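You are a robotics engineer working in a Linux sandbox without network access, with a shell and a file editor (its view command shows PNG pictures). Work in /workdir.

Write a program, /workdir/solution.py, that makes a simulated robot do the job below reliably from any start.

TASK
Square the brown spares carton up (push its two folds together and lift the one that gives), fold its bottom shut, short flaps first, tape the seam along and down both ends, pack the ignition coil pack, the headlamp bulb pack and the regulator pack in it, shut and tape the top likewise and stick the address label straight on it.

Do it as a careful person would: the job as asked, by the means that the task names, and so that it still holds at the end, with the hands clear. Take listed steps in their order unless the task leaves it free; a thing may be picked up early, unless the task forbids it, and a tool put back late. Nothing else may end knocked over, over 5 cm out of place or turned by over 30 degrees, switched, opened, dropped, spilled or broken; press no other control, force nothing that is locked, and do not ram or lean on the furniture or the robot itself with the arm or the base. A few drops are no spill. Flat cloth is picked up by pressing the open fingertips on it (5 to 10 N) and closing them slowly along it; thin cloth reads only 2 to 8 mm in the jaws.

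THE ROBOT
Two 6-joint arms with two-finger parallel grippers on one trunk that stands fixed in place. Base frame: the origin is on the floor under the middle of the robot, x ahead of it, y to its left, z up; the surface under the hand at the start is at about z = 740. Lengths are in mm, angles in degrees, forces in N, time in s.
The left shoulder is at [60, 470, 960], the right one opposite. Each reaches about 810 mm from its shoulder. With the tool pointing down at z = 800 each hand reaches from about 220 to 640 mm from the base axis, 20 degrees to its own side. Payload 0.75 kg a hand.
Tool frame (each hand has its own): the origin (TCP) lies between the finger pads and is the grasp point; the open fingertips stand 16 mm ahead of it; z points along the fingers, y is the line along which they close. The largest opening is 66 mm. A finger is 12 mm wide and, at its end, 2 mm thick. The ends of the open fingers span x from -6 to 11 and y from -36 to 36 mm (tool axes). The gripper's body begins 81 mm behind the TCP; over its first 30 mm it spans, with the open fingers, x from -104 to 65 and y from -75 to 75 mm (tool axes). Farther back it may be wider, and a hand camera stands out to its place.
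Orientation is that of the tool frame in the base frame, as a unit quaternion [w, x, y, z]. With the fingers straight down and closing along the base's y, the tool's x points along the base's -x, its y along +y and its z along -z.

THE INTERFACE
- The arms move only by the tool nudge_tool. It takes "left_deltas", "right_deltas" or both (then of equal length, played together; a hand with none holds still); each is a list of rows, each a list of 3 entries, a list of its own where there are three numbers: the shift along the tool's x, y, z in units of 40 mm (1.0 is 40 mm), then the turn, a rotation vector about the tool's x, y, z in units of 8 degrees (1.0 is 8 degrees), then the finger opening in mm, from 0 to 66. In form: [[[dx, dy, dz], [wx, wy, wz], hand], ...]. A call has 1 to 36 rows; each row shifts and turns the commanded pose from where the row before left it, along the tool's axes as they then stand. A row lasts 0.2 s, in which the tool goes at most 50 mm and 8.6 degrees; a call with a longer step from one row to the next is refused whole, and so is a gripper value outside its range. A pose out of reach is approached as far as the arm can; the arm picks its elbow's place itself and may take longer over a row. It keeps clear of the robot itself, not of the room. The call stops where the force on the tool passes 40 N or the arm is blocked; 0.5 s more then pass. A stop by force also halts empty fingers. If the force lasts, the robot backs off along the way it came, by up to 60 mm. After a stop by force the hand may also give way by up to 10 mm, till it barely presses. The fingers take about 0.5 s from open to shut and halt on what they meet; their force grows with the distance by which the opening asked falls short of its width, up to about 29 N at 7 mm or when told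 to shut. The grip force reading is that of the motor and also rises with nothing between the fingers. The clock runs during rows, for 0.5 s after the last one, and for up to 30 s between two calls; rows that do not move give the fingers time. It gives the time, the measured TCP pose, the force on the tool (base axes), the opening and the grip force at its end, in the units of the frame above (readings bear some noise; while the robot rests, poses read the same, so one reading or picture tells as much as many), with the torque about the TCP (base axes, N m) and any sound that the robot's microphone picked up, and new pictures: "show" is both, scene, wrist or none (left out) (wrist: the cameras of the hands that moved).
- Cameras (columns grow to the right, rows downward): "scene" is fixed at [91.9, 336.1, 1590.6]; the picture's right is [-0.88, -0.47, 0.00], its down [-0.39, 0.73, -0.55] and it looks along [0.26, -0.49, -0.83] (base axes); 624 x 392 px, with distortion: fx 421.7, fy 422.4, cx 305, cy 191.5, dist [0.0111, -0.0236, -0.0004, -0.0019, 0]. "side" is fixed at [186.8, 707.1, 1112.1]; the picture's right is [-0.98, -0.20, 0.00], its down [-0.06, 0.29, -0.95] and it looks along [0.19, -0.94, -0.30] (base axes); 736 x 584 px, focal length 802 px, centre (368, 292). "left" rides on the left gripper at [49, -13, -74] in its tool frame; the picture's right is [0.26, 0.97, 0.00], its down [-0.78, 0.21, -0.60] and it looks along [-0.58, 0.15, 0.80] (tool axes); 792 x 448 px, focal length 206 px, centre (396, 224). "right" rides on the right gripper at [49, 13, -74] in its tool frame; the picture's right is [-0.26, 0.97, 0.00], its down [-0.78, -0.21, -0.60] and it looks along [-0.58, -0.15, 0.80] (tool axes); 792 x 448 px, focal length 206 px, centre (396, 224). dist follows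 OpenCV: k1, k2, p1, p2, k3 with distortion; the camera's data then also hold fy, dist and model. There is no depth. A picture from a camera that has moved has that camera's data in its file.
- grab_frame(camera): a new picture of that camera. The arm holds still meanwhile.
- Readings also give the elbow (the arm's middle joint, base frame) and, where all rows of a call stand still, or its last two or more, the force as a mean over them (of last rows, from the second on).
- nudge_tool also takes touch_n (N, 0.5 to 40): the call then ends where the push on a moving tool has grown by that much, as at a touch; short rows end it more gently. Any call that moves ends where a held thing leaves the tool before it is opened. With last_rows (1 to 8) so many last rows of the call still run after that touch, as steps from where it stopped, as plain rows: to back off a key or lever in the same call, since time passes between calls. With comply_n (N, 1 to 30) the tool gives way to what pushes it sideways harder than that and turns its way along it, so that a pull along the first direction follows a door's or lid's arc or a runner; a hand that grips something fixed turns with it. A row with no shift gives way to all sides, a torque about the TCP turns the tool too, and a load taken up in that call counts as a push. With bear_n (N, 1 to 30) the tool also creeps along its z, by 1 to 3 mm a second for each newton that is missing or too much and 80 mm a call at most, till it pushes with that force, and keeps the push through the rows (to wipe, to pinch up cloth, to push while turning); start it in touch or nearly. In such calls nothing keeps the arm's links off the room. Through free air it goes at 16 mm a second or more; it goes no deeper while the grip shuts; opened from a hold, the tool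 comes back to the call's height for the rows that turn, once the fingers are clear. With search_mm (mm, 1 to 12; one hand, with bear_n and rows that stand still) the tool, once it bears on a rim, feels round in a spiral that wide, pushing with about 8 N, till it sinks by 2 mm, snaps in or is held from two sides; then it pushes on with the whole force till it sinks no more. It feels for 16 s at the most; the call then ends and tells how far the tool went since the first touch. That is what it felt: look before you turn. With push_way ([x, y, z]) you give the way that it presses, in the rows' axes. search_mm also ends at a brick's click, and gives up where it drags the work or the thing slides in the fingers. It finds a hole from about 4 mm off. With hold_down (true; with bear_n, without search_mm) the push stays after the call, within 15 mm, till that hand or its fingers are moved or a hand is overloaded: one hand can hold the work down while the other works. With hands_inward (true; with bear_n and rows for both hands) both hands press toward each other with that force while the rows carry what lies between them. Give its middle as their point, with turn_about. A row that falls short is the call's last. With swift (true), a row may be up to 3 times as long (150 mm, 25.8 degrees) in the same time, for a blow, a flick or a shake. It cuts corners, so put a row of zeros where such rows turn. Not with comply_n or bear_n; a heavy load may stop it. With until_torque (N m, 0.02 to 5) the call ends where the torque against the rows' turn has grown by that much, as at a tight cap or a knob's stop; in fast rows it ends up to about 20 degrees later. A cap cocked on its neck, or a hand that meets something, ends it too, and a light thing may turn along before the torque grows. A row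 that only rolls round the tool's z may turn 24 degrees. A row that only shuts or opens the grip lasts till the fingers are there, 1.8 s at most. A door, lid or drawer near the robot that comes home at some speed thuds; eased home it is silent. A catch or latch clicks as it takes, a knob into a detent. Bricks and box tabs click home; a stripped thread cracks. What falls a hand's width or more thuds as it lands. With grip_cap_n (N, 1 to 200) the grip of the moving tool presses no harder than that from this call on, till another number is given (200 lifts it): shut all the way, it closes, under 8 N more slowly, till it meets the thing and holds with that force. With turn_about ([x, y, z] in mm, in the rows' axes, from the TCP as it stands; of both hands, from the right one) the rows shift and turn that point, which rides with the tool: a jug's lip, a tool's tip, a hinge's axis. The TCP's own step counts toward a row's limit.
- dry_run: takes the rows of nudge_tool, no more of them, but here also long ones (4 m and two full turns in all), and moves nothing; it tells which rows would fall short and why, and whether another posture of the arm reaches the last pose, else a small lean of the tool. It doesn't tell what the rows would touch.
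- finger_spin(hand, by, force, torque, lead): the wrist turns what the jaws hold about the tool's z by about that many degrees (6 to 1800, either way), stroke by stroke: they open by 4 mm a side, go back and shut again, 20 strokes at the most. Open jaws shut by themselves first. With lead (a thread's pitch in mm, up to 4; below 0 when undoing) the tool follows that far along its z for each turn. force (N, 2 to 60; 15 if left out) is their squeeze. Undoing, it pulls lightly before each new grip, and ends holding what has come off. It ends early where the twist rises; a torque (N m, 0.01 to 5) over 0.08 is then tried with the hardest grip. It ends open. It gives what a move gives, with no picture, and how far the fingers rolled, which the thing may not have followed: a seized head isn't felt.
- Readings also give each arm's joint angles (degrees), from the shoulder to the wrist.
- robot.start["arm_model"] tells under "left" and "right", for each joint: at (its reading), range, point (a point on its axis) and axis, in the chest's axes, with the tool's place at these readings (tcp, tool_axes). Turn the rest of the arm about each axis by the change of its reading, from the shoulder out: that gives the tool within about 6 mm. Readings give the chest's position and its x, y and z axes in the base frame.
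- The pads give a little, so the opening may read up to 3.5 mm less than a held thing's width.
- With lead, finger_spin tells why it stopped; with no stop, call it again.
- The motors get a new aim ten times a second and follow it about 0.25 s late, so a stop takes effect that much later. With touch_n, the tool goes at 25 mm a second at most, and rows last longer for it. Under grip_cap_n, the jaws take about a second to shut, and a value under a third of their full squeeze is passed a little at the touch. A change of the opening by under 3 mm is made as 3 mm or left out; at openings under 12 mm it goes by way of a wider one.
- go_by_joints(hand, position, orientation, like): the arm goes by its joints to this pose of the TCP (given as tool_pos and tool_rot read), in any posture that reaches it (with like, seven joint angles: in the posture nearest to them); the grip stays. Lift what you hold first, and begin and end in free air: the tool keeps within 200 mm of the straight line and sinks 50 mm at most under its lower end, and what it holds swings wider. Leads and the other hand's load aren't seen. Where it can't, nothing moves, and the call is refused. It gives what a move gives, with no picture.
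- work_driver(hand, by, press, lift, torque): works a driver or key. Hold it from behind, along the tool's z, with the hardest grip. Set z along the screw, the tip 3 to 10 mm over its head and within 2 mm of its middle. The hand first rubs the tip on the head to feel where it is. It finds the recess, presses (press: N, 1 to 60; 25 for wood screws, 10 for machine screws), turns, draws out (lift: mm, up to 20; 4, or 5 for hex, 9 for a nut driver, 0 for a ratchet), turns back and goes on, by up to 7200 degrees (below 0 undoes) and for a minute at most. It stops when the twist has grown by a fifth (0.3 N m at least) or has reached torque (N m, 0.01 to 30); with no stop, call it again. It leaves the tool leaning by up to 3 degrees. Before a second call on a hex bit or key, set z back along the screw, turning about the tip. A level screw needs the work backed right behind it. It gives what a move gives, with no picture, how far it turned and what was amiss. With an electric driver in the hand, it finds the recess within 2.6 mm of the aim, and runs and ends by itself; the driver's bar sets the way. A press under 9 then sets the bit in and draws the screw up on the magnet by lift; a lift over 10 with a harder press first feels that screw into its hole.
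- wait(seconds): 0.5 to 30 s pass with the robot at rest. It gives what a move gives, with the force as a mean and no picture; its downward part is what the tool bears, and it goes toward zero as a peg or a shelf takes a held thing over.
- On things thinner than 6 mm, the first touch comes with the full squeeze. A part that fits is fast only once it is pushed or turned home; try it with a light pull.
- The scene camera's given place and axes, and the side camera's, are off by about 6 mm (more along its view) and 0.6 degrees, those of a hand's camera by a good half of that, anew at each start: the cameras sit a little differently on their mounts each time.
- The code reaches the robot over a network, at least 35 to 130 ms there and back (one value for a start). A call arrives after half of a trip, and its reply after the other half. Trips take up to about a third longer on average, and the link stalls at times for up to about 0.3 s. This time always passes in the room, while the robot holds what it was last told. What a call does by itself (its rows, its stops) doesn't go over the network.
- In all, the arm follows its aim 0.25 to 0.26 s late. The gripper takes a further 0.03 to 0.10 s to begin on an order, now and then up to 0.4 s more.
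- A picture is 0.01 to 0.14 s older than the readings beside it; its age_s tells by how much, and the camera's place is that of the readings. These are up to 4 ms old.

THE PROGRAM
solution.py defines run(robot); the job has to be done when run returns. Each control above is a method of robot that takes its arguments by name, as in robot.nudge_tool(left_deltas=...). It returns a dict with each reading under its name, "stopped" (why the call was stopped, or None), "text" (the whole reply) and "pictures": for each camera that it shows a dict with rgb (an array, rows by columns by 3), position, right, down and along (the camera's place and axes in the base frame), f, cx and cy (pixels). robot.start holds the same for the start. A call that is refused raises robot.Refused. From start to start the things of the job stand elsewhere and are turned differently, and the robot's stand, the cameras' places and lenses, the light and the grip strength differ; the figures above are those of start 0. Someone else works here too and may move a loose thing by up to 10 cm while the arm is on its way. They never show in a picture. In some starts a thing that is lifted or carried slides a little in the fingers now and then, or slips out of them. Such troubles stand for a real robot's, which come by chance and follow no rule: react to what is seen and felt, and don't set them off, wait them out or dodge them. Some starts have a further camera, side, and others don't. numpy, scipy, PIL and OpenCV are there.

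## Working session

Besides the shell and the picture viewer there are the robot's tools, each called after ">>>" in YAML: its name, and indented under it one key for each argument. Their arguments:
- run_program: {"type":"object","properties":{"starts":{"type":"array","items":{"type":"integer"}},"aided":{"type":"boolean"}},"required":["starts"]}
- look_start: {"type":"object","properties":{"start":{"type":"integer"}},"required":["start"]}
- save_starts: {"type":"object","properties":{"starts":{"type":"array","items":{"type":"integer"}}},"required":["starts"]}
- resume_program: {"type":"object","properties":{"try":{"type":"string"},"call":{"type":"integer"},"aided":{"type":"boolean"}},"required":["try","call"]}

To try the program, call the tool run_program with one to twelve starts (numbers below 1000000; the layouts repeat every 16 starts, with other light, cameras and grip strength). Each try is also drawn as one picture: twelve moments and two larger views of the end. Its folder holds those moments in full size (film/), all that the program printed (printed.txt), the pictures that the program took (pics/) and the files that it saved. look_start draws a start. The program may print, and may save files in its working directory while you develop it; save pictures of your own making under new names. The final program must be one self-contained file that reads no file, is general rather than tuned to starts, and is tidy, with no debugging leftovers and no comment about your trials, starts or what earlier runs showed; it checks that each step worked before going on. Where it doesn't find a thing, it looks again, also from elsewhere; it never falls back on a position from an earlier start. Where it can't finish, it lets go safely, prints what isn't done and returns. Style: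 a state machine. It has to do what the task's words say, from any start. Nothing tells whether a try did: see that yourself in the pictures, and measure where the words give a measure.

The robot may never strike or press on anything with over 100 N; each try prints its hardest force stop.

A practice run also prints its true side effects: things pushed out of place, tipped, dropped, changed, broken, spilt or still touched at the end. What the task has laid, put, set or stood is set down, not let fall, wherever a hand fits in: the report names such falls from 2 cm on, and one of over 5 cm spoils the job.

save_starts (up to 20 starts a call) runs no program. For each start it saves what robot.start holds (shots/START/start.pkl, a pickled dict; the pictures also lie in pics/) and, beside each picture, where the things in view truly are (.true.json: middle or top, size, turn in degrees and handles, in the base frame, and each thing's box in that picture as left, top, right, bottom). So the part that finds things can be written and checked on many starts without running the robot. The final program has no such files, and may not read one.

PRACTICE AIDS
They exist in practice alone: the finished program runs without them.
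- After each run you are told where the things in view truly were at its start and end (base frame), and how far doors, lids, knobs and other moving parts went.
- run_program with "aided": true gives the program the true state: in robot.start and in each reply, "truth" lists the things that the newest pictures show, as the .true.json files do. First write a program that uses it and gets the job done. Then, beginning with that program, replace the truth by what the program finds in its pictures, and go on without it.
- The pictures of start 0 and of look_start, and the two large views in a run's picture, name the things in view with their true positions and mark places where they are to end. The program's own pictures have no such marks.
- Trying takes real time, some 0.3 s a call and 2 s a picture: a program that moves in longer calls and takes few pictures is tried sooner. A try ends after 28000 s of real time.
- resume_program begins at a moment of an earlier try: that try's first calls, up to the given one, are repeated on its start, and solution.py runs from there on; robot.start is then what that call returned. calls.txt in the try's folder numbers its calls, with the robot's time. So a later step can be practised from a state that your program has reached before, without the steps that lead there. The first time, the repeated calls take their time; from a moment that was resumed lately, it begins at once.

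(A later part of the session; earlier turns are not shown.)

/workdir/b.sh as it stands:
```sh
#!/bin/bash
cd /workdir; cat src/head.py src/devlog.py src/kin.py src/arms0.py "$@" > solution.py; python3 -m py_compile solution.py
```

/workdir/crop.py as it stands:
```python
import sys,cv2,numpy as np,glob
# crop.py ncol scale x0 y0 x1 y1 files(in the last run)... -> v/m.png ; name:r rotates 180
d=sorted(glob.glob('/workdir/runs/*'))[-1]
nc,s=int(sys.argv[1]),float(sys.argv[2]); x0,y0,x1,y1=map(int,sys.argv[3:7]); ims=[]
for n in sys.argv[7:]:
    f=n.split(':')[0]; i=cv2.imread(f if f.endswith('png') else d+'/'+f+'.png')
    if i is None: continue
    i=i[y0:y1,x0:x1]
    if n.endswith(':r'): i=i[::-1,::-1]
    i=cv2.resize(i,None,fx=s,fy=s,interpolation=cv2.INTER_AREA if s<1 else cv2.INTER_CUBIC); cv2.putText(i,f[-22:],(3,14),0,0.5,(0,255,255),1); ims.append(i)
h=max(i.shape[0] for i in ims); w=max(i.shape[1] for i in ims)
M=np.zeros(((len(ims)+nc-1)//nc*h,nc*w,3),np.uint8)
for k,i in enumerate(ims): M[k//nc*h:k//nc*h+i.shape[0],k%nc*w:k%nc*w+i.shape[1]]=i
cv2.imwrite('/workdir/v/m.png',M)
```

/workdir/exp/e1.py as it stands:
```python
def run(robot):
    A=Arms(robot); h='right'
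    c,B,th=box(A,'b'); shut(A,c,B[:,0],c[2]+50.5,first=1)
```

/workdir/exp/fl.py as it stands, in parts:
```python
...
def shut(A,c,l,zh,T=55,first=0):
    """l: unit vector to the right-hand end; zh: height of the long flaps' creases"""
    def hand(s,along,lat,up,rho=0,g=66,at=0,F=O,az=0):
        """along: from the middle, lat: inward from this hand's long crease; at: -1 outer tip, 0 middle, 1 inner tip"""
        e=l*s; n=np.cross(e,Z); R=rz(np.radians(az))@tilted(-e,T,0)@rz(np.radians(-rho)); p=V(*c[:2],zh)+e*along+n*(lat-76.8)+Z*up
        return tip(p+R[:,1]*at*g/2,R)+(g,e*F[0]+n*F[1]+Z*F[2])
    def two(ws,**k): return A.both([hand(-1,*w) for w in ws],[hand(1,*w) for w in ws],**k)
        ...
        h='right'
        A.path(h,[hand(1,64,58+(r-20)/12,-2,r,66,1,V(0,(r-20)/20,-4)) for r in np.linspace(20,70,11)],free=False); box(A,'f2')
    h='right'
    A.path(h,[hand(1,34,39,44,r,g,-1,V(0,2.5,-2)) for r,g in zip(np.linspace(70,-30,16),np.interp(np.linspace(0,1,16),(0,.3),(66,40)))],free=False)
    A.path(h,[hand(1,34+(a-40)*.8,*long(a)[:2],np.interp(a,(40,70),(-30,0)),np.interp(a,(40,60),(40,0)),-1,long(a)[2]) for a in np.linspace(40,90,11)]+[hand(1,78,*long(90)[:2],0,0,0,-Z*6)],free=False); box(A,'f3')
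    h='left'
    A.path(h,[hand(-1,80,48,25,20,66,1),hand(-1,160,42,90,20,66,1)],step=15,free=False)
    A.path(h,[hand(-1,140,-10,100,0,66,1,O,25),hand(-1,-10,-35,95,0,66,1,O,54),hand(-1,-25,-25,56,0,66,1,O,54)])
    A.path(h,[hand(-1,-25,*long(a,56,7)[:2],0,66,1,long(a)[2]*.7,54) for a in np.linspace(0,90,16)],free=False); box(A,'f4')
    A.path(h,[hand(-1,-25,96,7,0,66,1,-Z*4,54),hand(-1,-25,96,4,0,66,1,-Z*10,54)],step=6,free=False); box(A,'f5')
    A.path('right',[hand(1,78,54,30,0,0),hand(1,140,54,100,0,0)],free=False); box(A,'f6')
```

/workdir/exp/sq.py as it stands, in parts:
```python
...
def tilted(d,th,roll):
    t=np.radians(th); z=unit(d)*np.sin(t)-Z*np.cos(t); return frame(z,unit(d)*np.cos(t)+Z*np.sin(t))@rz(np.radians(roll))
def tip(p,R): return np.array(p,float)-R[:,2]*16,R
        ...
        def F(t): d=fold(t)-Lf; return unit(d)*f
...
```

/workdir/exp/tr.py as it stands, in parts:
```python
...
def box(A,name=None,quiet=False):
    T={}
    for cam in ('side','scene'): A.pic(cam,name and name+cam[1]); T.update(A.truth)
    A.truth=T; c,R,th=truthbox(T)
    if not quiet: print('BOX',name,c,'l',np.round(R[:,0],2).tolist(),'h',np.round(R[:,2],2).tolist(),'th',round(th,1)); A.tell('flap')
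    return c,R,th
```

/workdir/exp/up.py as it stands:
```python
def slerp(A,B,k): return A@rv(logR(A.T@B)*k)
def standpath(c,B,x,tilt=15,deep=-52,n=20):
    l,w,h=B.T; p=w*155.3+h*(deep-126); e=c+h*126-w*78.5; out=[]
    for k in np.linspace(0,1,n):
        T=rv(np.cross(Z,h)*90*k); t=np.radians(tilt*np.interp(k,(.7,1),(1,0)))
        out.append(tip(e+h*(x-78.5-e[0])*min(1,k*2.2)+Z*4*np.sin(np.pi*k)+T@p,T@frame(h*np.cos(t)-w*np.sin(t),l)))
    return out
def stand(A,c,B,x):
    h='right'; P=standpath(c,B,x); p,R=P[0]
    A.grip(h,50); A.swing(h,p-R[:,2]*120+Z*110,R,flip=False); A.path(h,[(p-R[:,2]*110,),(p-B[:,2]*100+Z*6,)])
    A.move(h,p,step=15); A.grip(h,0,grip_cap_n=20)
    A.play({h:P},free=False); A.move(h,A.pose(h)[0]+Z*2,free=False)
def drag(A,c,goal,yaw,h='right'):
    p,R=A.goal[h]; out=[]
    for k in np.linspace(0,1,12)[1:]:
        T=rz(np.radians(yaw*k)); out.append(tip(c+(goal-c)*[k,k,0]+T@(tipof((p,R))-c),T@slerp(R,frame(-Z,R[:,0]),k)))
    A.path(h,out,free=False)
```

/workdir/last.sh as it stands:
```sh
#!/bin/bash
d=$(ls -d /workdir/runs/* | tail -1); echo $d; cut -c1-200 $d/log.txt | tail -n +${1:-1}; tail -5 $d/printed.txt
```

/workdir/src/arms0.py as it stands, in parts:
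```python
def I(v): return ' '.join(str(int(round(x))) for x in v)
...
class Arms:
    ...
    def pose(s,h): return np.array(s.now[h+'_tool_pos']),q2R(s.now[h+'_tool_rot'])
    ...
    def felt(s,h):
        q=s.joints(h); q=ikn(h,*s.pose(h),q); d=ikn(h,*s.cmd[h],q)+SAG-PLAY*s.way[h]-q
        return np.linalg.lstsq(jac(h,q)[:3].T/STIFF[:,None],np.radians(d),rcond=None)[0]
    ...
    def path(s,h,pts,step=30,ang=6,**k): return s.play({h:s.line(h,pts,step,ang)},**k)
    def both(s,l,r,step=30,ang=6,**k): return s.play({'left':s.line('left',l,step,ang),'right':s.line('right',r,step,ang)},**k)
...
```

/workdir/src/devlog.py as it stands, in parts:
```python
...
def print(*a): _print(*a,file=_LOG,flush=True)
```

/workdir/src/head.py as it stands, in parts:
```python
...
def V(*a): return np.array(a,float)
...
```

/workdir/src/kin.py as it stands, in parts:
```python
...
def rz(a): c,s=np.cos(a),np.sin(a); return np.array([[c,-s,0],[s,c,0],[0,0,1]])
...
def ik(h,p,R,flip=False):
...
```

View /workdir/v/m.png

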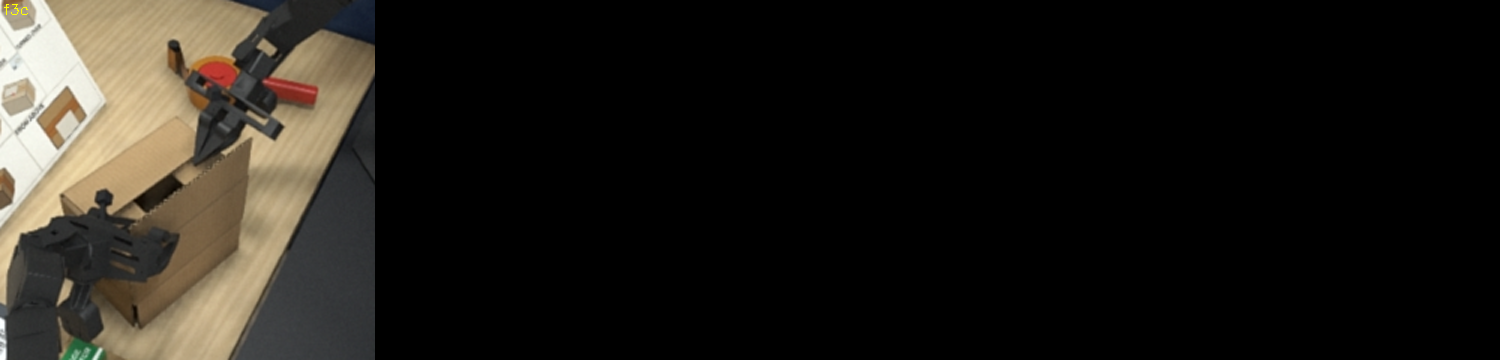

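```bash
cd /workdir; cat > k1.py <<'E'
exec(open('/workdir/src/head.py').read()+open('/workdir/src/kin.py').read()+open('/workdir/src/arms0.py').read()+open('/workdir/exp/sq.py').read())
def mk(c,psi,zh,T=55,base=0):
    l=rz(np.radians(-psi))@-Y
    def hand(s,along,lat,up,rho=0,g=66,at=0,az=0):
        e=l*s; n=np.cross(e,Z); R=rz(np.radians(az))@tilted(-e,T,0)@rz(np.radians(-rho)); p=V(*c[:2],zh)+e*along+n*(lat-76.8)+Z*up
        p,R=tip(p+R[:,1]*at*g/2,R); return p,R@rz(np.radians(base))
    return hand
for c,psi,zh in(((370,-150),25,916),((370,-150),25,846),((400,-180),35,916)):
  for base in (0,180):
    H=mk(c,psi,zh,55,base); print(c,psi,zh,base)
    for h,s,ws in(('left',-1,[(170,77,110),(60,77,0),(64,58,-2,20,66,1),(-25,-25,56,0,66,1,54),(-25,96,4,0,66,1,54)]),('right',1,[(170,77,110),(60,77,0),(64,58,-2,20,66,1),(64,62,-2,70,66,1),(34,39,44,-30,40,-1),(78,54,0,0,0,0)])):
        print('  ',h,' | '.join(I(ik(h,*H(s,*w))) if ik(h,*H(s,*w)) is not None else 'none' for w in ws))
E
python3 k1.py
```

```text
(370, -150) 25 916 0
   left 34 43 44 54 84 97 | 45 55 43 56 69 94 | 47 42 66 59 62 106 | 79 27 84 -43 21 -129 | 68 47 58 -17 21 -160
   right 2 -35 143 59 58 90 | 27 -5 143 101 31 53 | 19 0 135 90 36 39 | 24 -4 136 89 32 -5 | 27 -6 131 79 31 109 | 20 -4 143 95 36 54
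(370, -150) 25 916 180
   left 34 43 44 54 84 -83 | 45 55 43 56 69 -86 | 47 42 66 59 62 -74 | 79 27 84 -43 21 51 | 68 47 58 -17 21 20
   right 2 -35 143 59 58 -90 | 27 -5 143 101 31 -127 | 19 0 135 90 36 -141 | 24 -4 136 89 32 175 | 27 -6 131 79 31 -71 | 20 -4 143 95 36 -126
(370, -150) 25 846 0
   left 34 45 55 56 77 87 | 45 60 47 59 64 86 | 47 48 69 64 58 97 | 79 33 88 -70 15 -101 | 68 53 61 -28 13 -149
   right 2 -26 152 71 50 70 | 27 10 146 125 38 24 | 19 13 138 110 39 14 | 24 8 140 112 36 -33 | 27 4 136 106 31 78 | 20 11 145 117 41 26
(370, -150) 25 846 180
   left 34 45 55 56 77 -93 | 45 60 47 59 64 -94 | 47 48 69 64 58 -83 | 79 33 88 -70 15 79 | 68 53 61 -28 13 31
   right 2 -26 152 71 50 -110 | 27 10 146 125 38 -156 | 19 13 138 110 39 -166 | 24 8 140 112 36 147 | 27 4 136 106 31 -102 | 20 11 145 117 41 -154
(400, -180) 35 916 0
   left none | none | none | 71 29 80 -1 16 -179 | 64 57 39 11 30 167
   right 2 -40 145 57 51 99 | 25 -6 145 111 26 49 | 16 -2 138 96 31 38 | 22 -6 138 94 27 -6 | 25 -8 133 82 25 110 | 18 -7 145 103 30 52
(400, -180) 35 916 180
   left none | none | none | 71 29 80 -1 16 1 | 64 57 39 11 30 -13
   right 2 -40 145 57 51 -81 | 25 -6 145 111 26 -131 | 16 -2 138 96 31 -142 | 22 -6 138 94 27 174 | 25 -8 133 82 25 -70 | 18 -7 145 103 30 -128
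```

```bash
cd /workdir; python3 - <<'E'
s=open('exp/fl.py').read()
s=s.replace("at=0,F=O,az=0):","at=0,F=O,az=0,T=T):")
s=s.replace("return tip(p+R[:,1]*at*g/2,R)+(g","return tip(p+R[:,1]*at*g/2,R@rz(np.pi*(s<0)))+(g")
s=s.replace("O,25)","O,25,50)").replace("O,54)","O,54,45)").replace(",54) for a",",54,45) for a").replace("-Z*4,54)","-Z*4,54,45)").replace("-Z*10,54)","-Z*10,54,45)")
open('exp/fl.py','w').write(s)
open('exp/e1.py','w').write('''def run(robot):
    A=Arms(robot); h='right'
    c,B,th=box(A,'b'); shut(A,c,B[:,0],c[2]+50.5)
''')
E
./b.sh exp/sq.py exp/tr.py exp/up.py exp/fl.py exp/gun.py exp/e1.py
```

```text
(no output)
```

>>> resume_program:
  try: "035_start0"
  call: 55
  aided: true

```text
start 0: the program ran to its end; ended at 129 s after 30 calls; force stops 0; side effects: pk carton is still touched; picture: runs/037_start0/film.png
truly, at the start (base frame, mm): brown spares carton middle [387.0, -150.0, 742.0], turned -90.0 degrees; ignition coil pack middle [332.0, 198.0, 770.0], turned -90.0 degrees; brown spares carton inside top [342.0, -150.0, 818.0], turned -90.0 degrees; headlamp bulb pack middle [287.0, 90.0, 771.0], turned -90.0 degrees; regulator pack middle [377.0, 90.0, 767.0], turned -90.0 degrees; address label middle [506.0, 120.0, 815.0], turned -90.0 degrees; small goods board middle [332.0, 130.0, 744.0], turned -90.0 degrees; label feeder middle [532.0, 120.0, 777.0], turned -90.0 degrees; brown spares carton left bottom flap middle [302.0, -115.0, 748.0], turned to 0.0 degrees (shut 90.0, open 0.0); brown spares carton front bottom flap middle [298.0, -150.0, 742.0], turned to 0.0 degrees (shut 90.0, open 0.0); brown spares carton left wall middle [387.0, -115.0, 748.0], turned to 2.0 degrees (shut 90.0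, open 0.0); brown spares carton left top flap middle [472.0, -115.0, 748.0], turned to 0.0 degrees (shut 90.0, open 0.0); brown spares carton back bottom flap middle [298.0, -300.0, 751.0], turned to 0.0 degrees (shut 90.0, open 0.0); brown spares carton back wall middle [387.0, -300.0, 751.0], turned to 178.0 degrees (shut 90.0, open 0.0); brown spares carton front top flap middle [476.0, -150.0, 742.0], turned to 0.0 degrees (shut 90.0, open 0.0); brown spares carton back top flap middle [476.0, -300.0, 751.0], turned to 0.0 degrees (shut 90.0, open 0.0)
truly, at the end (base frame, mm): brown spares carton middle [384.0, -167.0, 866.0], turned -129.0 degrees; ignition coil pack middle [332.0, 198.0, 770.0], turned -90.0 degrees; brown spares carton inside top [444.0, -215.0, 911.0], turned -129.0 degrees; headlamp bulb pack middle [287.0, 90.0, 771.0], turned -90.0 degrees; regulator pack middle [371.0, 86.0, 767.0], turned -87.0 degrees; address label middle [506.0, 120.0, 815.0], turned -90.0 degrees; brown spares carton front bottom flap middle [383.0, -167.0, 955.0], turned to -1.3 degrees (shut 90.0, open 0.0); brown spares carton right bottom flap middle [397.0, -276.0, 914.0], turned to 88.7 degrees (shut 90.0, open 0.0); brown spares carton front top flap middle [383.0, -167.0, 778.0], turned to -1.7 degrees (shut 90.0, open 0.0); brown spares carton right wall middle [372.0, -305.0, 866.0], turned to 87.4 degrees (shut 90.0, open 0.0); brown spares carton left bottom flap middle [486.0, -159.0, 917.0], turned to 84.9 degrees (shut 90.0, open 0.0); brown spares carton back bottom flap middle [477.0, -250.0, 942.0], turned to 50.1 degrees (shut 90.0, open 0.0); brown spares carton right top flap middle [372.0, -305.0, 782.0], turned to -0.0 degrees (shut 90.0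, open 0.0); brown spares carton left wall middle [511.0, -130.0, 866.0], turned to 87.4 degrees (shut 90.0, open 0.0); brown spares carton back wall middle [500.0, -268.0, 866.0], turned to 92.6 degrees (shut 90.0, open 0.0); brown spares carton left top flap middle [511.0, -130.0, 782.0], turned to 0.0 degrees (shut 90.0, open 0.0)
truly, parts that move: brown spares carton left bottom flap turns from 90 (shut) to 0 (open) degrees: 0 at the start, 0 to 106.3 on the way, 84.9 at the end; brown spares carton front bottom flap turns from 90 (shut) to 0 (open) degrees: 0 at the start, -1.3 to 4.4 on the way, -1.3 at the end; brown spares carton left wall turns from 90 (shut) to 0 (open) degrees: 2 at the start, 2 to 101 on the way, 87.4 at the end; brown spares carton left top flap turns from 90 (shut) to 0 (open) degrees: 0 at the start, 0 to 0 on the way, 0 at the end; brown spares carton back bottom flap turns from 90 (shut) to 0 (open) degrees: 0 at the start, 0 to 90.3 on the way, 50.1 at the end; brown spares carton back wall turns from 90 (shut) to 0 (open) degrees: 178 at the start, 79 to 178 on the way, 92.6 at the end; brown spares carton front top flap turns from 90 (shut) to 0 (open) degrees: 0 at the start, -2.9 to 1.8 on the way, -1.7 at the end; brown spares carton back top flap turns from 90 (shut) to 0 (open) degrees: 0 at the start, -0.1 to 5.7 on the way, 1.4 at the end
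```

```bash
cd /workdir; ./last.sh 1; python3 crop.py 4 1.5 190 30 440 270 f3c f4c f5c f6c
```

```text
/workdir/runs/037_start0
resumed (np.float64(0.10000000000013642), '/workdir/runs/035_start0/states.pkl')
BOX b [ 365.1 -152.5  866.2] l [-0.3, -0.95, -0.0] h [0.0, 0.0, -1.0] th 93.9
   TRUTH back B:1; back T:-0; front B:0; left B:0; left T:0; right B:-0
73.3 grip [(65.8, 0.2), (65.8, 0.0)] 
80.3 l 422 20 1032 err 1 -2 -5 est -2 3 2 g 65.8 
80.3 r 308 -328 1036 err -2 -1 0 est 3 4 -4 g 65.8 
81.5 l 411 -9 968 err -1 -3 -6 est -1 3 2 g 65.8 
81.5 r 318 -298 973 err -1 0 -1 est 1 1 -2 g 65.8 
84.8 l 384 -82 919 err -4 0 -4 est 0 2 -2 g 65.8 
84.8 r 343 -223 927 err 0 0 4 est -1 0 -5 g 65.8 
BOX f1 [ 366.7 -144.   866.3] l [-0.28, -0.96, 0.0] h [-0.0, 0.0, -1.0] th 87.4
   TRUTH back B:0; front B:0; front T:1; left B:100; left T:0; right B:106; right T:-0
90.6 l 342 -53 983 err -2 1 0 est 1 -3 0 g 66.0 
93.0 l 337 -69 929 err -2 1 -4 est 0 2 -1 g 66.0 
98.6 r 389 -255 983 err 3 -5 0 est 0 3 -2 g 66.0 
100.9 r 398 -241 941 err 7 -6 8 est 0 7 -12 g 65.6 
103.7 r 380 -223 955 err 8 -6 5 est -1 9 -11 g 65.6 
BOX f2 [ 359.7 -141.3  866.3] l [-0.28, -0.96, 0.0] h [-0.0, -0.0, -1.0] th 88.0
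   TRUTH back B:47; front B:4; front T:-0; left B:102; left T:0; right B:101; right T:-0
110.8 r 375 -198 982 err 3 0 4 est -1 4 -3 g 40.8 
114.3 r 355 -240 937 err -4 6 6 est 1 -3 -5 g 0.0 
BOX f3 [ 365.6 -162.   866.3] l [-0.27, -0.96, 0.0] h [-0.0, 0.0, -1.0] th 87.4
   TRUTH back B:90; front B:1; front T:-3; left B:106; left T:0; right B:90; right T:-0
117.0 l 351 27 1020 err -2 0 -5 est 0 1 2 g 65.8 
119.9 l 225 -156 982 err -2 0 -2 est 1 -2 0 g 65.8 
123.7 l 300 -179 929 err -4 1 -6 est 2 -4 -4 g 66.0 
BOX f4 [ 417.5 -187.5  866.4] l [-0.49, -0.87, 0.0] h [-0.0, -0.0, -1.0] th 87.5
   TRUTH back B:50; back T:3; front B:2; front T:-3; left B:85; left T:0; right B:96; right T:-0
126.8 l 341 -185 896 err -2 8 -36 est 3 -6 0 g 65.8 
BOX f5 [ 441.8 -217.5  866.3] l [-0.62, -0.78, -0.0] h [0.0, 0.0, -1.0] th 87.4
   TRUTH back B:50; back T:2; front B:-1; front T:-2; left B:85; left T:0; right B:97
129.1 r 339 -304 1027 err -1 2 1 est 0 -2 1 g 0.0 
BOX f6 [ 441.8 -217.5  866.3] l [-0.62, -0.78, -0.0] h [0.0, 0.0, -1.0] th 87.4
   TRUTH back B:50; back T:1; front B:-1; front T:-2; left B:85; left T:0; right B:89
```

View /workdir/v/m.png

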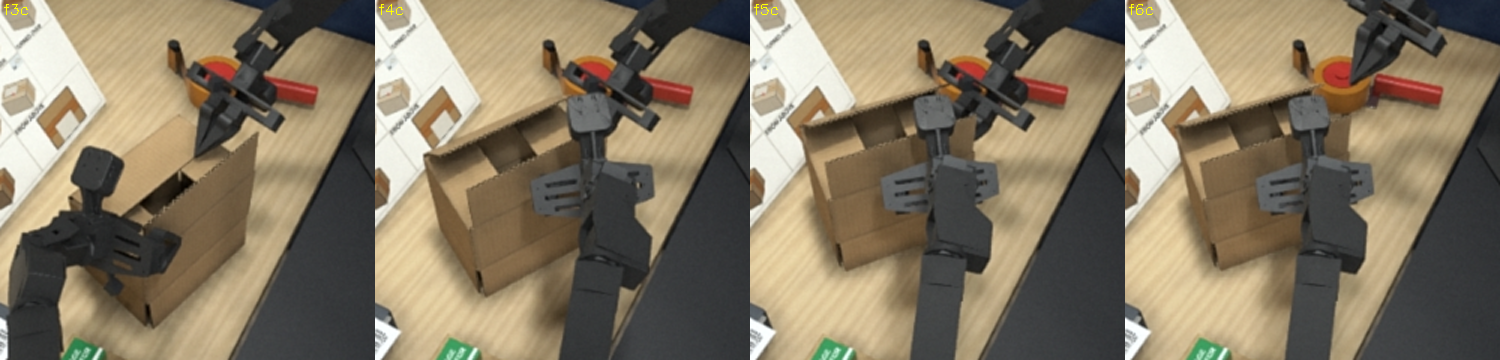

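```bash
cd /workdir; tail -16 runs/037_start0/calls.txt; cat > exp/e1.py <<'E'
def mkhand(c,l,zh,T=55):
    def hand(s,along,lat,up,rho=0,g=66,at=0,F=O,az=0,T=T):
        e=l*s; n=np.cross(e,Z); R=rz(np.radians(az))@tilted(-e,T,0)@rz(np.radians(-rho)); p=V(*c[:2],zh)+e*along+n*(lat-76.8)+Z*up
        return tip(p+R[:,1]*at*g/2,R@rz(np.pi*(s<0)))+(g,e*F[0]+n*F[1]+Z*F[2])
    return hand
def long(a,r=54,off=5):
    t=np.radians(a); return r*np.sin(t)-off*np.cos(t),r*np.cos(t)+off*np.sin(t),V(0,np.cos(t),-np.sin(t))*min(6,1+a/14)
def run(robot):
    A=Arms(robot); h='left'
    c,B,th=box(A,'b'); hand=mkhand(c,B[:,0],c[2]+50.5)
    for a in (0,5,10,15,20,30,40):
        A.path(h,[hand(-1,-25,*long(a,56,7)[:2],0,66,1,long(a)[2]*.7,54,45)],free=False,step=5); print(A.pose('right')[0],A.felt('right')); box(A,f'a{a}')
E
./b.sh exp/sq.py exp/tr.py exp/up.py exp/fl.py exp/gun.py exp/e1.py
```

```text
70 103.8 s grab_frame
71 110.8 s nudge_tool
72 114.3 s nudge_tool
73 114.3 s grab_frame
74 114.4 s grab_frame
75 117.0 s nudge_tool
76 119.9 s nudge_tool
77 123.7 s nudge_tool
78 123.8 s grab_frame
79 123.8 s grab_frame
80 126.8 s nudge_tool
81 126.9 s grab_frame
82 127.0 s grab_frame
83 129.1 s nudge_tool
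84 129.2 s grab_frame
85 129.3 s grab_frame
```

>>> resume_program:
  try: "037_start0"
  call: 76
  aided: true

```text
start 0: the program ran to its end; ended at 128 s after 23 calls; force stops 0; side effects: pk carton right bottom is still touched; pk carton front bottom is still touched; picture: runs/038_start0/film.png
truly, at the start (base frame, mm): brown spares carton middle [387.0, -150.0, 742.0], turned -90.0 degrees; ignition coil pack middle [332.0, 198.0, 770.0], turned -90.0 degrees; brown spares carton inside top [342.0, -150.0, 818.0], turned -90.0 degrees; headlamp bulb pack middle [287.0, 90.0, 771.0], turned -90.0 degrees; regulator pack middle [377.0, 90.0, 767.0], turned -90.0 degrees; address label middle [506.0, 120.0, 815.0], turned -90.0 degrees; small goods board middle [332.0, 130.0, 744.0], turned -90.0 degrees; label feeder middle [532.0, 120.0, 777.0], turned -90.0 degrees; brown spares carton left bottom flap middle [302.0, -115.0, 748.0], turned to 0.0 degrees (shut 90.0, open 0.0); brown spares carton front bottom flap middle [298.0, -150.0, 742.0], turned to 0.0 degrees (shut 90.0, open 0.0); brown spares carton left wall middle [387.0, -115.0, 748.0], turned to 2.0 degrees (shut 90.0, open 0.0); brown spares carton left top flap middle [472.0, -115.0, 748.0], turned to 0.0 degrees (shut 90.0, open 0.0); brown spares carton back bottom flap middle [298.0, -300.0, 751.0], turned to 0.0 degrees (shut 90.0, open 0.0); brown spares carton back wall middle [387.0, -300.0, 751.0], turned to 178.0 degrees (shut 90.0, open 0.0); brown spares carton front top flap middle [476.0, -150.0, 742.0], turned to 0.0 degrees (shut 90.0, open 0.0); brown spares carton back top flap middle [476.0, -300.0, 751.0], turned to 0.0 degrees (shut 90.0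, open 0.0)
truly, at the end (base frame, mm): brown spares carton middle [335.0, -146.0, 866.0], turned -113.0 degrees; ignition coil pack middle [332.0, 198.0, 770.0], turned -90.0 degrees; brown spares carton inside top [406.0, -176.0, 911.0], turned -113.0 degrees; headlamp bulb pack middle [287.0, 90.0, 771.0], turned -90.0 degrees; regulator pack middle [371.0, 86.0, 767.0], turned -87.0 degrees; address label middle [506.0, 120.0, 815.0], turned -90.0 degrees; brown spares carton right bottom flap middle [377.0, -248.0, 909.0], turned to 95.7 degrees (shut 90.0, open 0.0); brown spares carton front bottom flap middle [336.0, -146.0, 955.0], turned to 1.9 degrees (shut 90.0, open 0.0); brown spares carton right wall middle [360.0, -282.0, 866.0], turned to 87.5 degrees (shut 90.0, open 0.0); brown spares carton back bottom flap middle [446.0, -201.0, 941.0], turned to 51.6 degrees (shut 90.0, open 0.0); brown spares carton back wall middle [474.0, -212.0, 866.0], turned to 92.5 degrees (shut 90.0, open 0.0); brown spares carton left bottom flap middle [432.0, -111.0, 916.0], turned to 85.2 degrees (shut 90.0, open 0.0); brown spares carton front top flap middle [334.0, -145.0, 778.0], turned to -1.7 degrees (shut 90.0, open 0.0); brown spares carton back top flap middle [472.0, -212.0, 778.0], turned to 2.6 degrees (shut 90.0, open 0.0); brown spares carton left wall middle [449.0, -76.0, 866.0], turned to 87.5 degrees (shut 90.0, open 0.0); brown spares carton left top flap middle [449.0, -76.0, 782.0], turned to 0.0 degrees (shut 90.0, open 0.0)
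truly, parts that move: brown spares carton left bottom flap turns from 90 (shut) to 0 (open) degrees: 0 at the start, 0 to 106.3 on the way, 85.2 at the end; brown spares carton front bottom flap turns from 90 (shut) to 0 (open) degrees: 0 at the start, 0 to 6.2 on the way, 1.9 at the end; brown spares carton left wall turns from 90 (shut) to 0 (open) degrees: 2 at the start, 2 to 93.9 on the way, 87.5 at the end; brown spares carton left top flap turns from 90 (shut) to 0 (open) degrees: 0 at the start, 0 to 0 on the way, 0 at the end; brown spares carton back bottom flap turns from 90 (shut) to 0 (open) degrees: 0 at the start, 0 to 90.3 on the way, 51.6 at the end; brown spares carton back wall turns from 90 (shut) to 0 (open) degrees: 178 at the start, 86.1 to 178 on the way, 92.5 at the end; brown spares carton front top flap turns from 90 (shut) to 0 (open) degrees: 0 at the start, -2.9 to 1.8 on the way, -1.7 at the end; brown spares carton back top flap turns from 90 (shut) to 0 (open) degrees: 0 at the start, -0.1 to 8.1 on the way, 2.6 at the end
```

```bash
cd /workdir; ./last.sh 1; python3 crop.py 4 0.9 200 60 620 440 bi a10i a20i a40i
```

```text
/workdir/runs/038_start0
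resumed (np.float64(0.2999999999999545), '/workdir/runs/037_start0/states.pkl')
BOX b [ 365.5 -162.2  866.5] l [-0.27, -0.96, -0.0] h [-0.0, 0.0, -1.0] th 87.4
   TRUTH back B:90; back T:6; front B:1; front T:-3; left B:90; right B:90; right T:-0
122.0 l 247 -174 982 err 2 1 -2 est 1 -2 1 g 65.6 
[ 355.3 -241.1  936.7] [ 1.2 -2.4 -5.9]
BOX a0 [ 365.8 -162.3  866.5] l [-0.27, -0.96, -0.0] h [-0.0, 0.0, -1.0] th 87.4
   TRUTH back B:90; back T:6; front B:2; front T:-3; left B:90; right B:90; right T:-0
123.0 l 248 -177 982 err -2 0 -3 est 3 -4 0 g 65.8 
[ 355.8 -241.8  937. ] [ 1.6 -1.2 -6.1]
BOX a5 [ 366.2 -163.   866.8] l [-0.27, -0.96, -0.0] h [-0.0, 0.0, -1.0] th 87.4
   TRUTH back B:90; back T:6; front B:2; front T:-3; left B:90; right B:90; right T:-0
124.1 l 250 -180 983 err -4 -2 -2 est 3 -2 1 g 65.6 
[ 357.  -243.2  936.9] [ 1.5  0.1 -6.9]
BOX a10 [ 367.2 -164.   867.1] l [-0.27, -0.96, -0.01] h [-0.0, 0.01, -1.0] th 87.4
   TRUTH back B:90; back T:7; front B:5; front T:-3; left B:90; right B:90; right T:-0
125.0 l 252 -182 983 err -7 -3 -2 est 3 -1 0 g 65.6 
[ 357.7 -244.1  937.1] [ 2.1  1.5 -7.9]
BOX a15 [ 368.  -164.8  867.5] l [-0.27, -0.96, -0.01] h [0.0, 0.01, -1.0] th 87.4
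   TRUTH back B:90; back T:8; front B:6; front T:-3; left B:90; right B:90; right T:-0
125.9 l 259 -184 980 err -5 -3 -3 est 4 -4 0 g 65.6 
[ 357.5 -245.9  934.7] [ 3.3  3.5 -6.9]
BOX a20 [ 384.5 -170.7  866.3] l [-0.32, -0.95, 0.0] h [-0.0, -0.0, -1.0] th 87.4
   TRUTH back B:85; back T:4; front B:2; front T:-2; left B:89; right B:93; right T:-0
127.0 l 276 -181 975 err 3 2 -5 est 2 -3 0 g 65.6 
[ 357.2 -246.3  933.9] [ 3.2  3.6 -6.3]
BOX a30 [ 394.5 -174.   866.4] l [-0.36, -0.93, 0.0] h [-0.0, -0.0, -1.0] th 87.4
   TRUTH back B:82; back T:3; front B:2; front T:-2; left B:89; left T:0; right B:94; right T:-0
128.1 l 285 -185 969 err 4 0 -7 est 2 -2 1 g 65.8 
[ 356.6 -246.7  932.6] [ 3.5  3.8 -5.5]
BOX a40 [ 404.6 -178.9  866.3] l [-0.39, -0.92, -0.0] h [0.0, 0.0, -1.0] th 87.5
   TRUTH back B:52; back T:3; front B:2; front T:-2; left B:85; left T:0; right B:96
```

View /workdir/v/m.png

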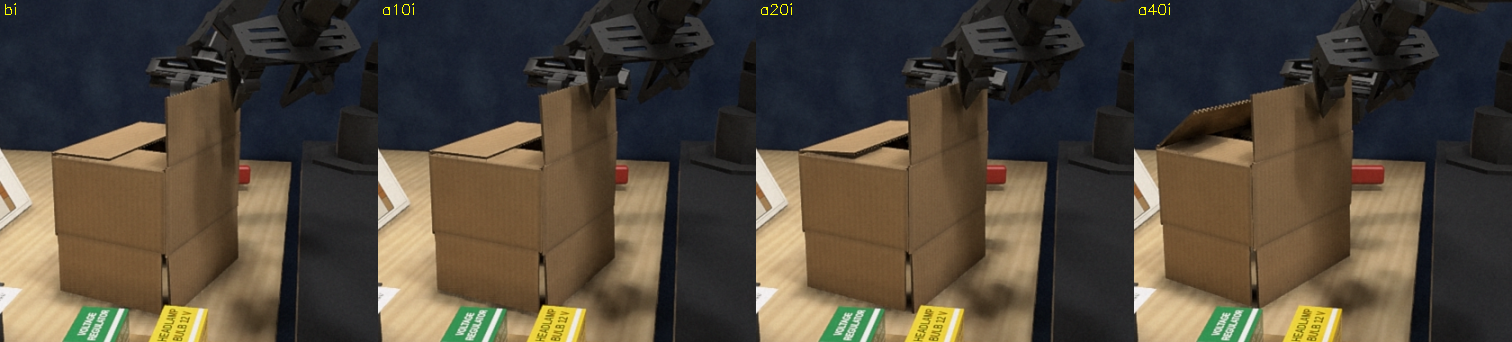

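```bash
cd /workdir
python3 - <<'E'
s=open('exp/e1.py').read()
s=s[:s.index('def run')]+'''def run(robot):
    A=Arms(robot); h='left'
    c,B,th=box(A,'b'); hand=mkhand(c,B[:,0],c[2]+50.5)
    n=np.cross(B[:,0],Z)
    A.path('right',[(None,None,None,-Z*15)],free=False)
    A.both([hand(-1,-30,-9,62,0,66,1,V(0,2,0),54,45)],[(None,None,None,-Z*15+n*2)],free=False,step=5)
    for a in (10,20,30,40,55,70,90):
        t=np.radians(a); F=V(0,np.cos(t),-np.sin(t))*4
        A.both([hand(-1,-30,*long(a,62,7)[:2],0,66,1,F,54,45)],[(None,None,None,-Z*15+n*F[1])],free=False,step=5);  box(A,f'a{a}')
    A.path(h,[hand(-1,-25,96,7,0,66,1,-Z*4,54,45),hand(-1,-25,96,4,0,66,1,-Z*10,54,45)],step=6,free=False); box(A,'f5')
    A.path('right',[hand(1,78,54,30,0,0),hand(1,140,54,100,0,0)],free=False); box(A,'f6')
'''
open('exp/e1.py','w').write(s)
E
./b.sh exp/sq.py exp/tr.py exp/up.py exp/fl.py exp/gun.py exp/e1.py
```

```text
(no output)
```

>>> resume_program:
  try: "037_start0"
  call: 76
  aided: true

```text
start 0: the program crashed; ended at 134 s after 25 calls; force stops 0; side effects: pk carton is still touched; pk carton right bottom is still touched; pk carton back bottom is still touched; picture: runs/039_start0/film.png
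truly, at the start (base frame, mm): brown spares carton middle [387.0, -150.0, 742.0], turned -90.0 degrees; ignition coil pack middle [332.0, 198.0, 770.0], turned -90.0 degrees; brown spares carton inside top [342.0, -150.0, 818.0], turned -90.0 degrees; headlamp bulb pack middle [287.0, 90.0, 771.0], turned -90.0 degrees; regulator pack middle [377.0, 90.0, 767.0], turned -90.0 degrees; address label middle [506.0, 120.0, 815.0], turned -90.0 degrees; small goods board middle [332.0, 130.0, 744.0], turned -90.0 degrees; label feeder middle [532.0, 120.0, 777.0], turned -90.0 degrees; brown spares carton left bottom flap middle [302.0, -115.0, 748.0], turned to 0.0 degrees (shut 90.0, open 0.0); brown spares carton front bottom flap middle [298.0, -150.0, 742.0], turned to 0.0 degrees (shut 90.0, open 0.0); brown spares carton left wall middle [387.0, -115.0, 748.0], turned to 2.0 degrees (shut 90.0, open 0.0); brown spares carton left top flap middle [472.0, -115.0, 748.0], turned to 0.0 degrees (shut 90.0, open 0.0); brown spares carton back bottom flap middle [298.0, -300.0, 751.0], turned to 0.0 degrees (shut 90.0, open 0.0); brown spares carton back wall middle [387.0, -300.0, 751.0], turned to 178.0 degrees (shut 90.0, open 0.0); brown spares carton front top flap middle [476.0, -150.0, 742.0], turned to 0.0 degrees (shut 90.0, open 0.0); brown spares carton back top flap middle [476.0, -300.0, 751.0], turned to 0.0 degrees (shut 90.0, open 0.0)
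truly, at the end (base frame, mm): brown spares carton middle [352.0, -175.0, 866.0], turned -119.0 degrees; ignition coil pack middle [332.0, 198.0, 770.0], turned -90.0 degrees; brown spares carton inside top [420.0, -212.0, 911.0], turned -119.0 degrees; headlamp bulb pack middle [287.0, 90.0, 771.0], turned -90.0 degrees; regulator pack middle [371.0, 86.0, 767.0], turned -87.0 degrees; address label middle [506.0, 120.0, 815.0], turned -90.0 degrees; brown spares carton right bottom flap middle [383.0, -277.0, 904.0], turned to 104.0 degrees (shut 90.0, open 0.0); brown spares carton front bottom flap middle [353.0, -175.0, 955.0], turned to 1.5 degrees (shut 90.0, open 0.0); brown spares carton right wall middle [365.0, -310.0, 866.0], turned to 89.8 degrees (shut 90.0, open 0.0); brown spares carton back bottom flap middle [460.0, -235.0, 941.0], turned to 52.0 degrees (shut 90.0, open 0.0); brown spares carton left bottom flap middle [455.0, -148.0, 915.0], turned to 87.0 degrees (shut 90.0, open 0.0); brown spares carton right top flap middle [365.0, -310.0, 782.0], turned to -0.0 degrees (shut 90.0, open 0.0); brown spares carton back wall middle [487.0, -249.0, 866.0], turned to 90.2 degrees (shut 90.0, open 0.0); brown spares carton front top flap middle [351.0, -174.0, 778.0], turned to -3.2 degrees (shut 90.0, open 0.0); brown spares carton left wall middle [474.0, -114.0, 866.0], turned to 89.8 degrees (shut 90.0, open 0.0); brown spares carton back top flap middle [485.0, -249.0, 778.0], turned to 2.8 degrees (shut 90.0, open 0.0)
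truly, parts that move: brown spares carton left bottom flap turns from 90 (shut) to 0 (open) degrees: 0 at the start, 0 to 90.1 on the way, 87 at the end; brown spares carton front bottom flap turns from 90 (shut) to 0 (open) degrees: 0 at the start, 0 to 12.5 on the way, 1.5 at the end; brown spares carton left wall turns from 90 (shut) to 0 (open) degrees: 2 at the start, 2 to 91.5 on the way, 89.8 at the end; brown spares carton left top flap turns from 90 (shut) to 0 (open) degrees: 0 at the start, 0 to 0 on the way, 0 at the end; brown spares carton back bottom flap turns from 90 (shut) to 0 (open) degrees: 0 at the start, 0 to 90.4 on the way, 52 at the end; brown spares carton back wall turns from 90 (shut) to 0 (open) degrees: 178 at the start, 88.5 to 178 on the way, 90.2 at the end; brown spares carton front top flap turns from 90 (shut) to 0 (open) degrees: 0 at the start, -5.4 to 0 on the way, -3.2 at the end; brown spares carton back top flap turns from 90 (shut) to 0 (open) degrees: 0 at the start, 0 to 8.1 on the way, 2.8 at the end
Traceback (most recent call last):
  File "solution.py", line 325, in run
    A.path(h,[hand(-1,-25,96,7,0,66,1,-Z*4,54,45),hand(-1,-25,96,4,0,66,1,-Z*10,54,45)],step=6,free=False); box(A,'f5')
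    ~~~~~~^^^^^^^^^^^^^^^^^^^^^^^^^^^^^^^^^^^^^^^^^^^^^^^^^^^^^^^^^^^^^^^^^^^^^^^^^^^^^^^^^^^^^^^^^^^^^^^^
  File "solution.py", line 142, in path
    def path(s,h,pts,step=30,ang=6,**k): return s.play({h:s.line(h,pts,step,ang)},**k)
                                                ~~~~~~^^^^^^^^^^^^^^^^^^^^^^^^^^^^^^^^
  File "solution.py", line 100, in play
    aims={h:s.aims(h,v) for h,v in paths.items()}
            ~~~~~~^^^^^
  File "solution.py", line 92, in aims
    if margin(n)<1: print('!! reach',h,j,len(path),w[0],n); raise RuntimeError('reach')
                                                            ^^^^^^^^^^^^^^^^^^^^^^^^^^^
RuntimeError: reach
```

```bash
cd /workdir; ./last.sh 1; python3 crop.py 4 0.9 200 60 620 440 a20i a55i a90i f6i
```

```text
/workdir/runs/039_start0
resumed (np.float64(0.2999999999999545), '/workdir/runs/037_start0/states.pkl')
BOX b [ 365.5 -162.2  866.5] l [-0.27, -0.96, -0.0] h [-0.0, 0.0, -1.0] th 87.4
   TRUTH back B:90; back T:6; front B:1; front T:-3; left B:90; right B:90; right T:-0
121.9 r 358 -242 936 err -1 5 5 est -2 -5 -14 g 0.0 
123.6 l 249 -178 989 err 8 2 -2 est 1 -3 1 g 65.8 
123.6 r 359 -242 936 err 0 4 5 est -3 -4 -14 g 0.0 
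124.8 l 255 -182 987 err 1 0 -3 est 5 -6 0 g 65.6 
124.8 r 358 -242 936 err -1 5 5 est -4 -2 -16 g 0.0 
BOX a10 [ 368.  -162.8  866.1] l [-0.27, -0.96, 0.0] h [-0.0, 0.0, -1.0] th 87.4
   TRUTH back B:90; back T:8; front B:8; front T:-5; left B:90; right B:90; right T:-0
126.1 l 259 -186 987 err -5 -1 -2 est 7 -7 -2 g 65.6 
126.1 r 358 -242 936 err -1 4 6 est -3 -1 -16 g 0.0 
BOX a20 [ 368.8 -163.3  866.4] l [-0.27, -0.96, -0.0] h [-0.0, 0.0, -1.0] th 87.4
   TRUTH back B:90; back T:8; front B:12; front T:-5; left B:90; right B:90; right T:-0
127.5 l 278 -186 979 err 4 3 -7 est 3 -2 0 g 65.6 
127.5 r 354 -246 923 err -5 0 -8 est -2 0 -7 g 0.0 
BOX a30 [ 395.5 -176.2  866.3] l [-0.39, -0.92, 0.0] h [-0.0, -0.0, -1.0] th 91.3
   TRUTH back B:52; back T:6; front B:5; front T:-2; left B:88; right B:108; right T:-0
128.8 l 294 -186 971 err 10 5 -9 est 1 -3 0 g 65.8 
128.8 r 353 -248 922 err -6 -1 -9 est 1 3 -5 g 0.0 
BOX a40 [ 407.2 -195.5  866.3] l [-0.47, -0.88, 0.0] h [-0.0, -0.0, -1.0] th 91.5
   TRUTH back B:52; back T:2; front B:2; front T:-2; left B:88; right B:106; right T:-0
130.3 l 300 -192 958 err 5 3 -12 est 1 0 1 g 65.8 
130.3 r 355 -247 923 err -4 -1 -7 est -1 -1 -6 g 0.0 
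BOX a55 [ 413.  -204.9  866.3] l [-0.47, -0.88, 0.0] h [-0.0, -0.0, -1.0] th 90.1
   TRUTH back B:52; back T:2; front B:2; front T:-2; left B:87; right B:104; right T:-0
131.8 l 305 -195 942 err 1 2 -14 est 1 -1 1 g 65.6 
131.8 r 356 -248 922 err -3 -2 -8 est -3 -2 -3 g 0.0 
BOX a70 [ 417.  -210.   866.3] l [-0.48, -0.88, 0.0] h [-0.0, -0.0, -1.0] th 89.9
   TRUTH back B:52; back T:2; front B:2; front T:-2; left B:87; right B:104; right T:-0
133.6 l 308 -196 929 err -2 2 -6 est 3 -8 -4 g 66.0 
133.6 r 358 -250 922 err -1 -4 -8 est 1 1 -5 g 0.0 
BOX a90 [ 419.4 -212.   866.3] l [-0.48, -0.88, 0.0] h [-0.0, -0.0, -1.0] th 89.8
   TRUTH back B:52; back T:3; front B:2; front T:-3; left B:87; right B:104; right T:-0
!! reach left 5 10 [ 344.3 -203.   935.3] None
            ~~~~~~^^^^^
  File "solution.py", line 92, in aims
    if margin(n)<1: print('!! reach',h,j,len(path),w[0],n); raise RuntimeError('reach')
                                                            ^^^^^^^^^^^^^^^^^^^^^^^^^^^
RuntimeError: reach[ WARN:0@0.038] global loadsave.cpp:275 findDecoder imread_('/workdir/runs/039_start0/f6i.png'): can't open/read file: check file path/integrity
```

View /workdir/v/m.png

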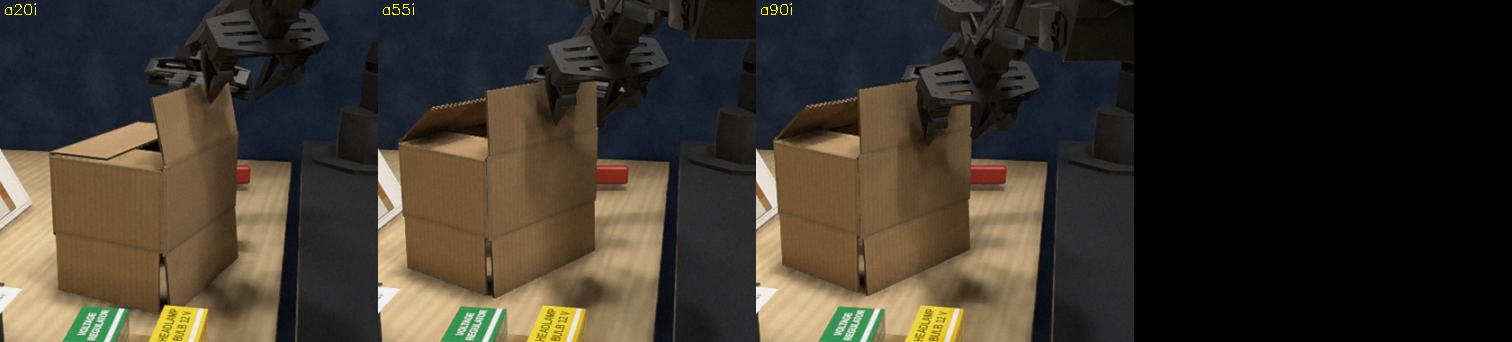

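```bash
cd /workdir
python3 - <<'E'
s=open('exp/e1.py').read()
s=s[:s.index('def run')]+'''def run(robot):
    A=Arms(robot); h='left'
    c,B,th=box(A,'b'); hand=mkhand(c,B[:,0],c[2]+50.5)
    def two(ws,**k): return A.both([hand(-1,*w) for w in ws],[hand(1,*w) for w in ws],**k)
    def short(a,r=50,off=5):
        t=np.radians(a); return (111.7-r*np.sin(t)+off*np.cos(t),76.8,-3.5+r*np.cos(t)+off*np.sin(t),0,66,0,-V(np.cos(t),0,np.sin(t))*min(4,1+a/25))
    two([short(70),short(45)[:3],(120,76.8,75),(160,76.8,100),(160,36,90,20,66,1),(95,36,55,20,66,1),(80,48,48,20,66,1)],step=15,free=False)
    two([(72,48,20,20,66,1,-Z*2),(66,48,0,20,66,1,-Z*4)],step=6,free=False); box(A,'f1')
    for r0,r1 in((20,45),(45,60),(60,80)):
        two([(66,48+max(0,r-50)/4,0,r,66,1,V(0,np.interp(r,(30,45,80),(0,6,4.5)),np.interp(r,(45,80),(-4.5,-8)))) for r in np.linspace(r0,r1,6)],free=False); box(A,f'r{r1}')
'''
open('exp/e1.py','w').write(s)
E
./b.sh exp/sq.py exp/tr.py exp/up.py exp/fl.py exp/gun.py exp/e1.py; grep -n " 84.8\\| 85" runs/037_start0/calls.txt
```

```text
61:61 84.8 s nudge_tool
63:63 85.0 s grab_frame
```

>>> resume_program:
  try: "037_start0"
  call: 61
  aided: true

```text
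start 0: the program ran to its end; ended at 100 s after 15 calls; force stops 0; side effects: pk carton left bottom is still touched; pk carton back bottom is still touched; pk carton right bottom is still touched; pk carton front bottom is still touched; picture: runs/040_start0/film.png
truly, at the start (base frame, mm): brown spares carton middle [387.0, -150.0, 742.0], turned -90.0 degrees; ignition coil pack middle [332.0, 198.0, 770.0], turned -90.0 degrees; brown spares carton inside top [342.0, -150.0, 818.0], turned -90.0 degrees; headlamp bulb pack middle [287.0, 90.0, 771.0], turned -90.0 degrees; regulator pack middle [377.0, 90.0, 767.0], turned -90.0 degrees; address label middle [506.0, 120.0, 815.0], turned -90.0 degrees; small goods board middle [332.0, 130.0, 744.0], turned -90.0 degrees; label feeder middle [532.0, 120.0, 777.0], turned -90.0 degrees; brown spares carton left bottom flap middle [302.0, -115.0, 748.0], turned to 0.0 degrees (shut 90.0, open 0.0); brown spares carton front bottom flap middle [298.0, -150.0, 742.0], turned to 0.0 degrees (shut 90.0, open 0.0); brown spares carton left wall middle [387.0, -115.0, 748.0], turned to 2.0 degrees (shut 90.0, open 0.0); brown spares carton left top flap middle [472.0, -115.0, 748.0], turned to 0.0 degrees (shut 90.0, open 0.0); brown spares carton back bottom flap middle [298.0, -300.0, 751.0], turned to 0.0 degrees (shut 90.0, open 0.0); brown spares carton back wall middle [387.0, -300.0, 751.0], turned to 178.0 degrees (shut 90.0, open 0.0); brown spares carton front top flap middle [476.0, -150.0, 742.0], turned to 0.0 degrees (shut 90.0, open 0.0); brown spares carton back top flap middle [476.0, -300.0, 751.0], turned to 0.0 degrees (shut 90.0, open 0.0)
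truly, at the end (base frame, mm): brown spares carton middle [293.0, -128.0, 866.0], turned -107.0 degrees; ignition coil pack middle [332.0, 198.0, 770.0], turned -90.0 degrees; brown spares carton inside top [366.0, -151.0, 911.0], turned -107.0 degrees; headlamp bulb pack middle [287.0, 90.0, 771.0], turned -90.0 degrees; regulator pack middle [371.0, 86.0, 767.0], turned -87.0 degrees; address label middle [506.0, 120.0, 815.0], turned -90.0 degrees; brown spares carton right bottom flap middle [343.0, -219.0, 905.0], turned to 102.3 degrees (shut 90.0, open 0.0); brown spares carton left bottom flap middle [390.0, -77.0, 906.0], turned to 101.2 degrees (shut 90.0, open 0.0); brown spares carton back bottom flap middle [410.0, -158.0, 937.0], turned to 57.7 degrees (shut 90.0, open 0.0); brown spares carton front bottom flap middle [317.0, -136.0, 946.0], turned to 41.8 degrees (shut 90.0, open 0.0); brown spares carton right wall middle [334.0, -255.0, 866.0], turned to 92.5 degrees (shut 90.0, open 0.0); brown spares carton left wall middle [400.0, -41.0, 866.0], turned to 92.5 degrees (shut 90.0, open 0.0); brown spares carton back wall middle [441.0, -167.0, 866.0], turned to 87.5 degrees (shut 90.0, open 0.0); brown spares carton left top flap middle [400.0, -41.0, 782.0], turned to 0.0 degrees (shut 90.0, open 0.0); brown spares carton front top flap middle [293.0, -128.0, 778.0], turned to 0.5 degrees (shut 90.0, open 0.0); brown spares carton back top flap middle [440.0, -167.0, 778.0], turned to 2.3 degrees (shut 90.0, open 0.0)
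truly, parts that move: brown spares carton left bottom flap turns from 90 (shut) to 0 (open) degrees: 0 at the start, 0 to 102.1 on the way, 101.2 at the end; brown spares carton front bottom flap turns from 90 (shut) to 0 (open) degrees: 0 at the start, 0 to 41.8 on the way, 41.8 at the end; brown spares carton left wall turns from 90 (shut) to 0 (open) degrees: 2 at the start, 2 to 93.9 on the way, 92.5 at the end; brown spares carton left top flap turns from 90 (shut) to 0 (open) degrees: 0 at the start, 0 to 0 on the way, 0 at the end; brown spares carton back bottom flap turns from 90 (shut) to 0 (open) degrees: 0 at the start, 0 to 57.7 on the way, 57.7 at the end; brown spares carton back wall turns from 90 (shut) to 0 (open) degrees: 178 at the start, 86.1 to 178 on the way, 87.5 at the end; brown spares carton front top flap turns from 90 (shut) to 0 (open) degrees: 0 at the start, 0 to 1.2 on the way, 0.5 at the end; brown spares carton back top flap turns from 90 (shut) to 0 (open) degrees: 0 at the start, -0.1 to 3.1 on the way, 2.3 at the end
```

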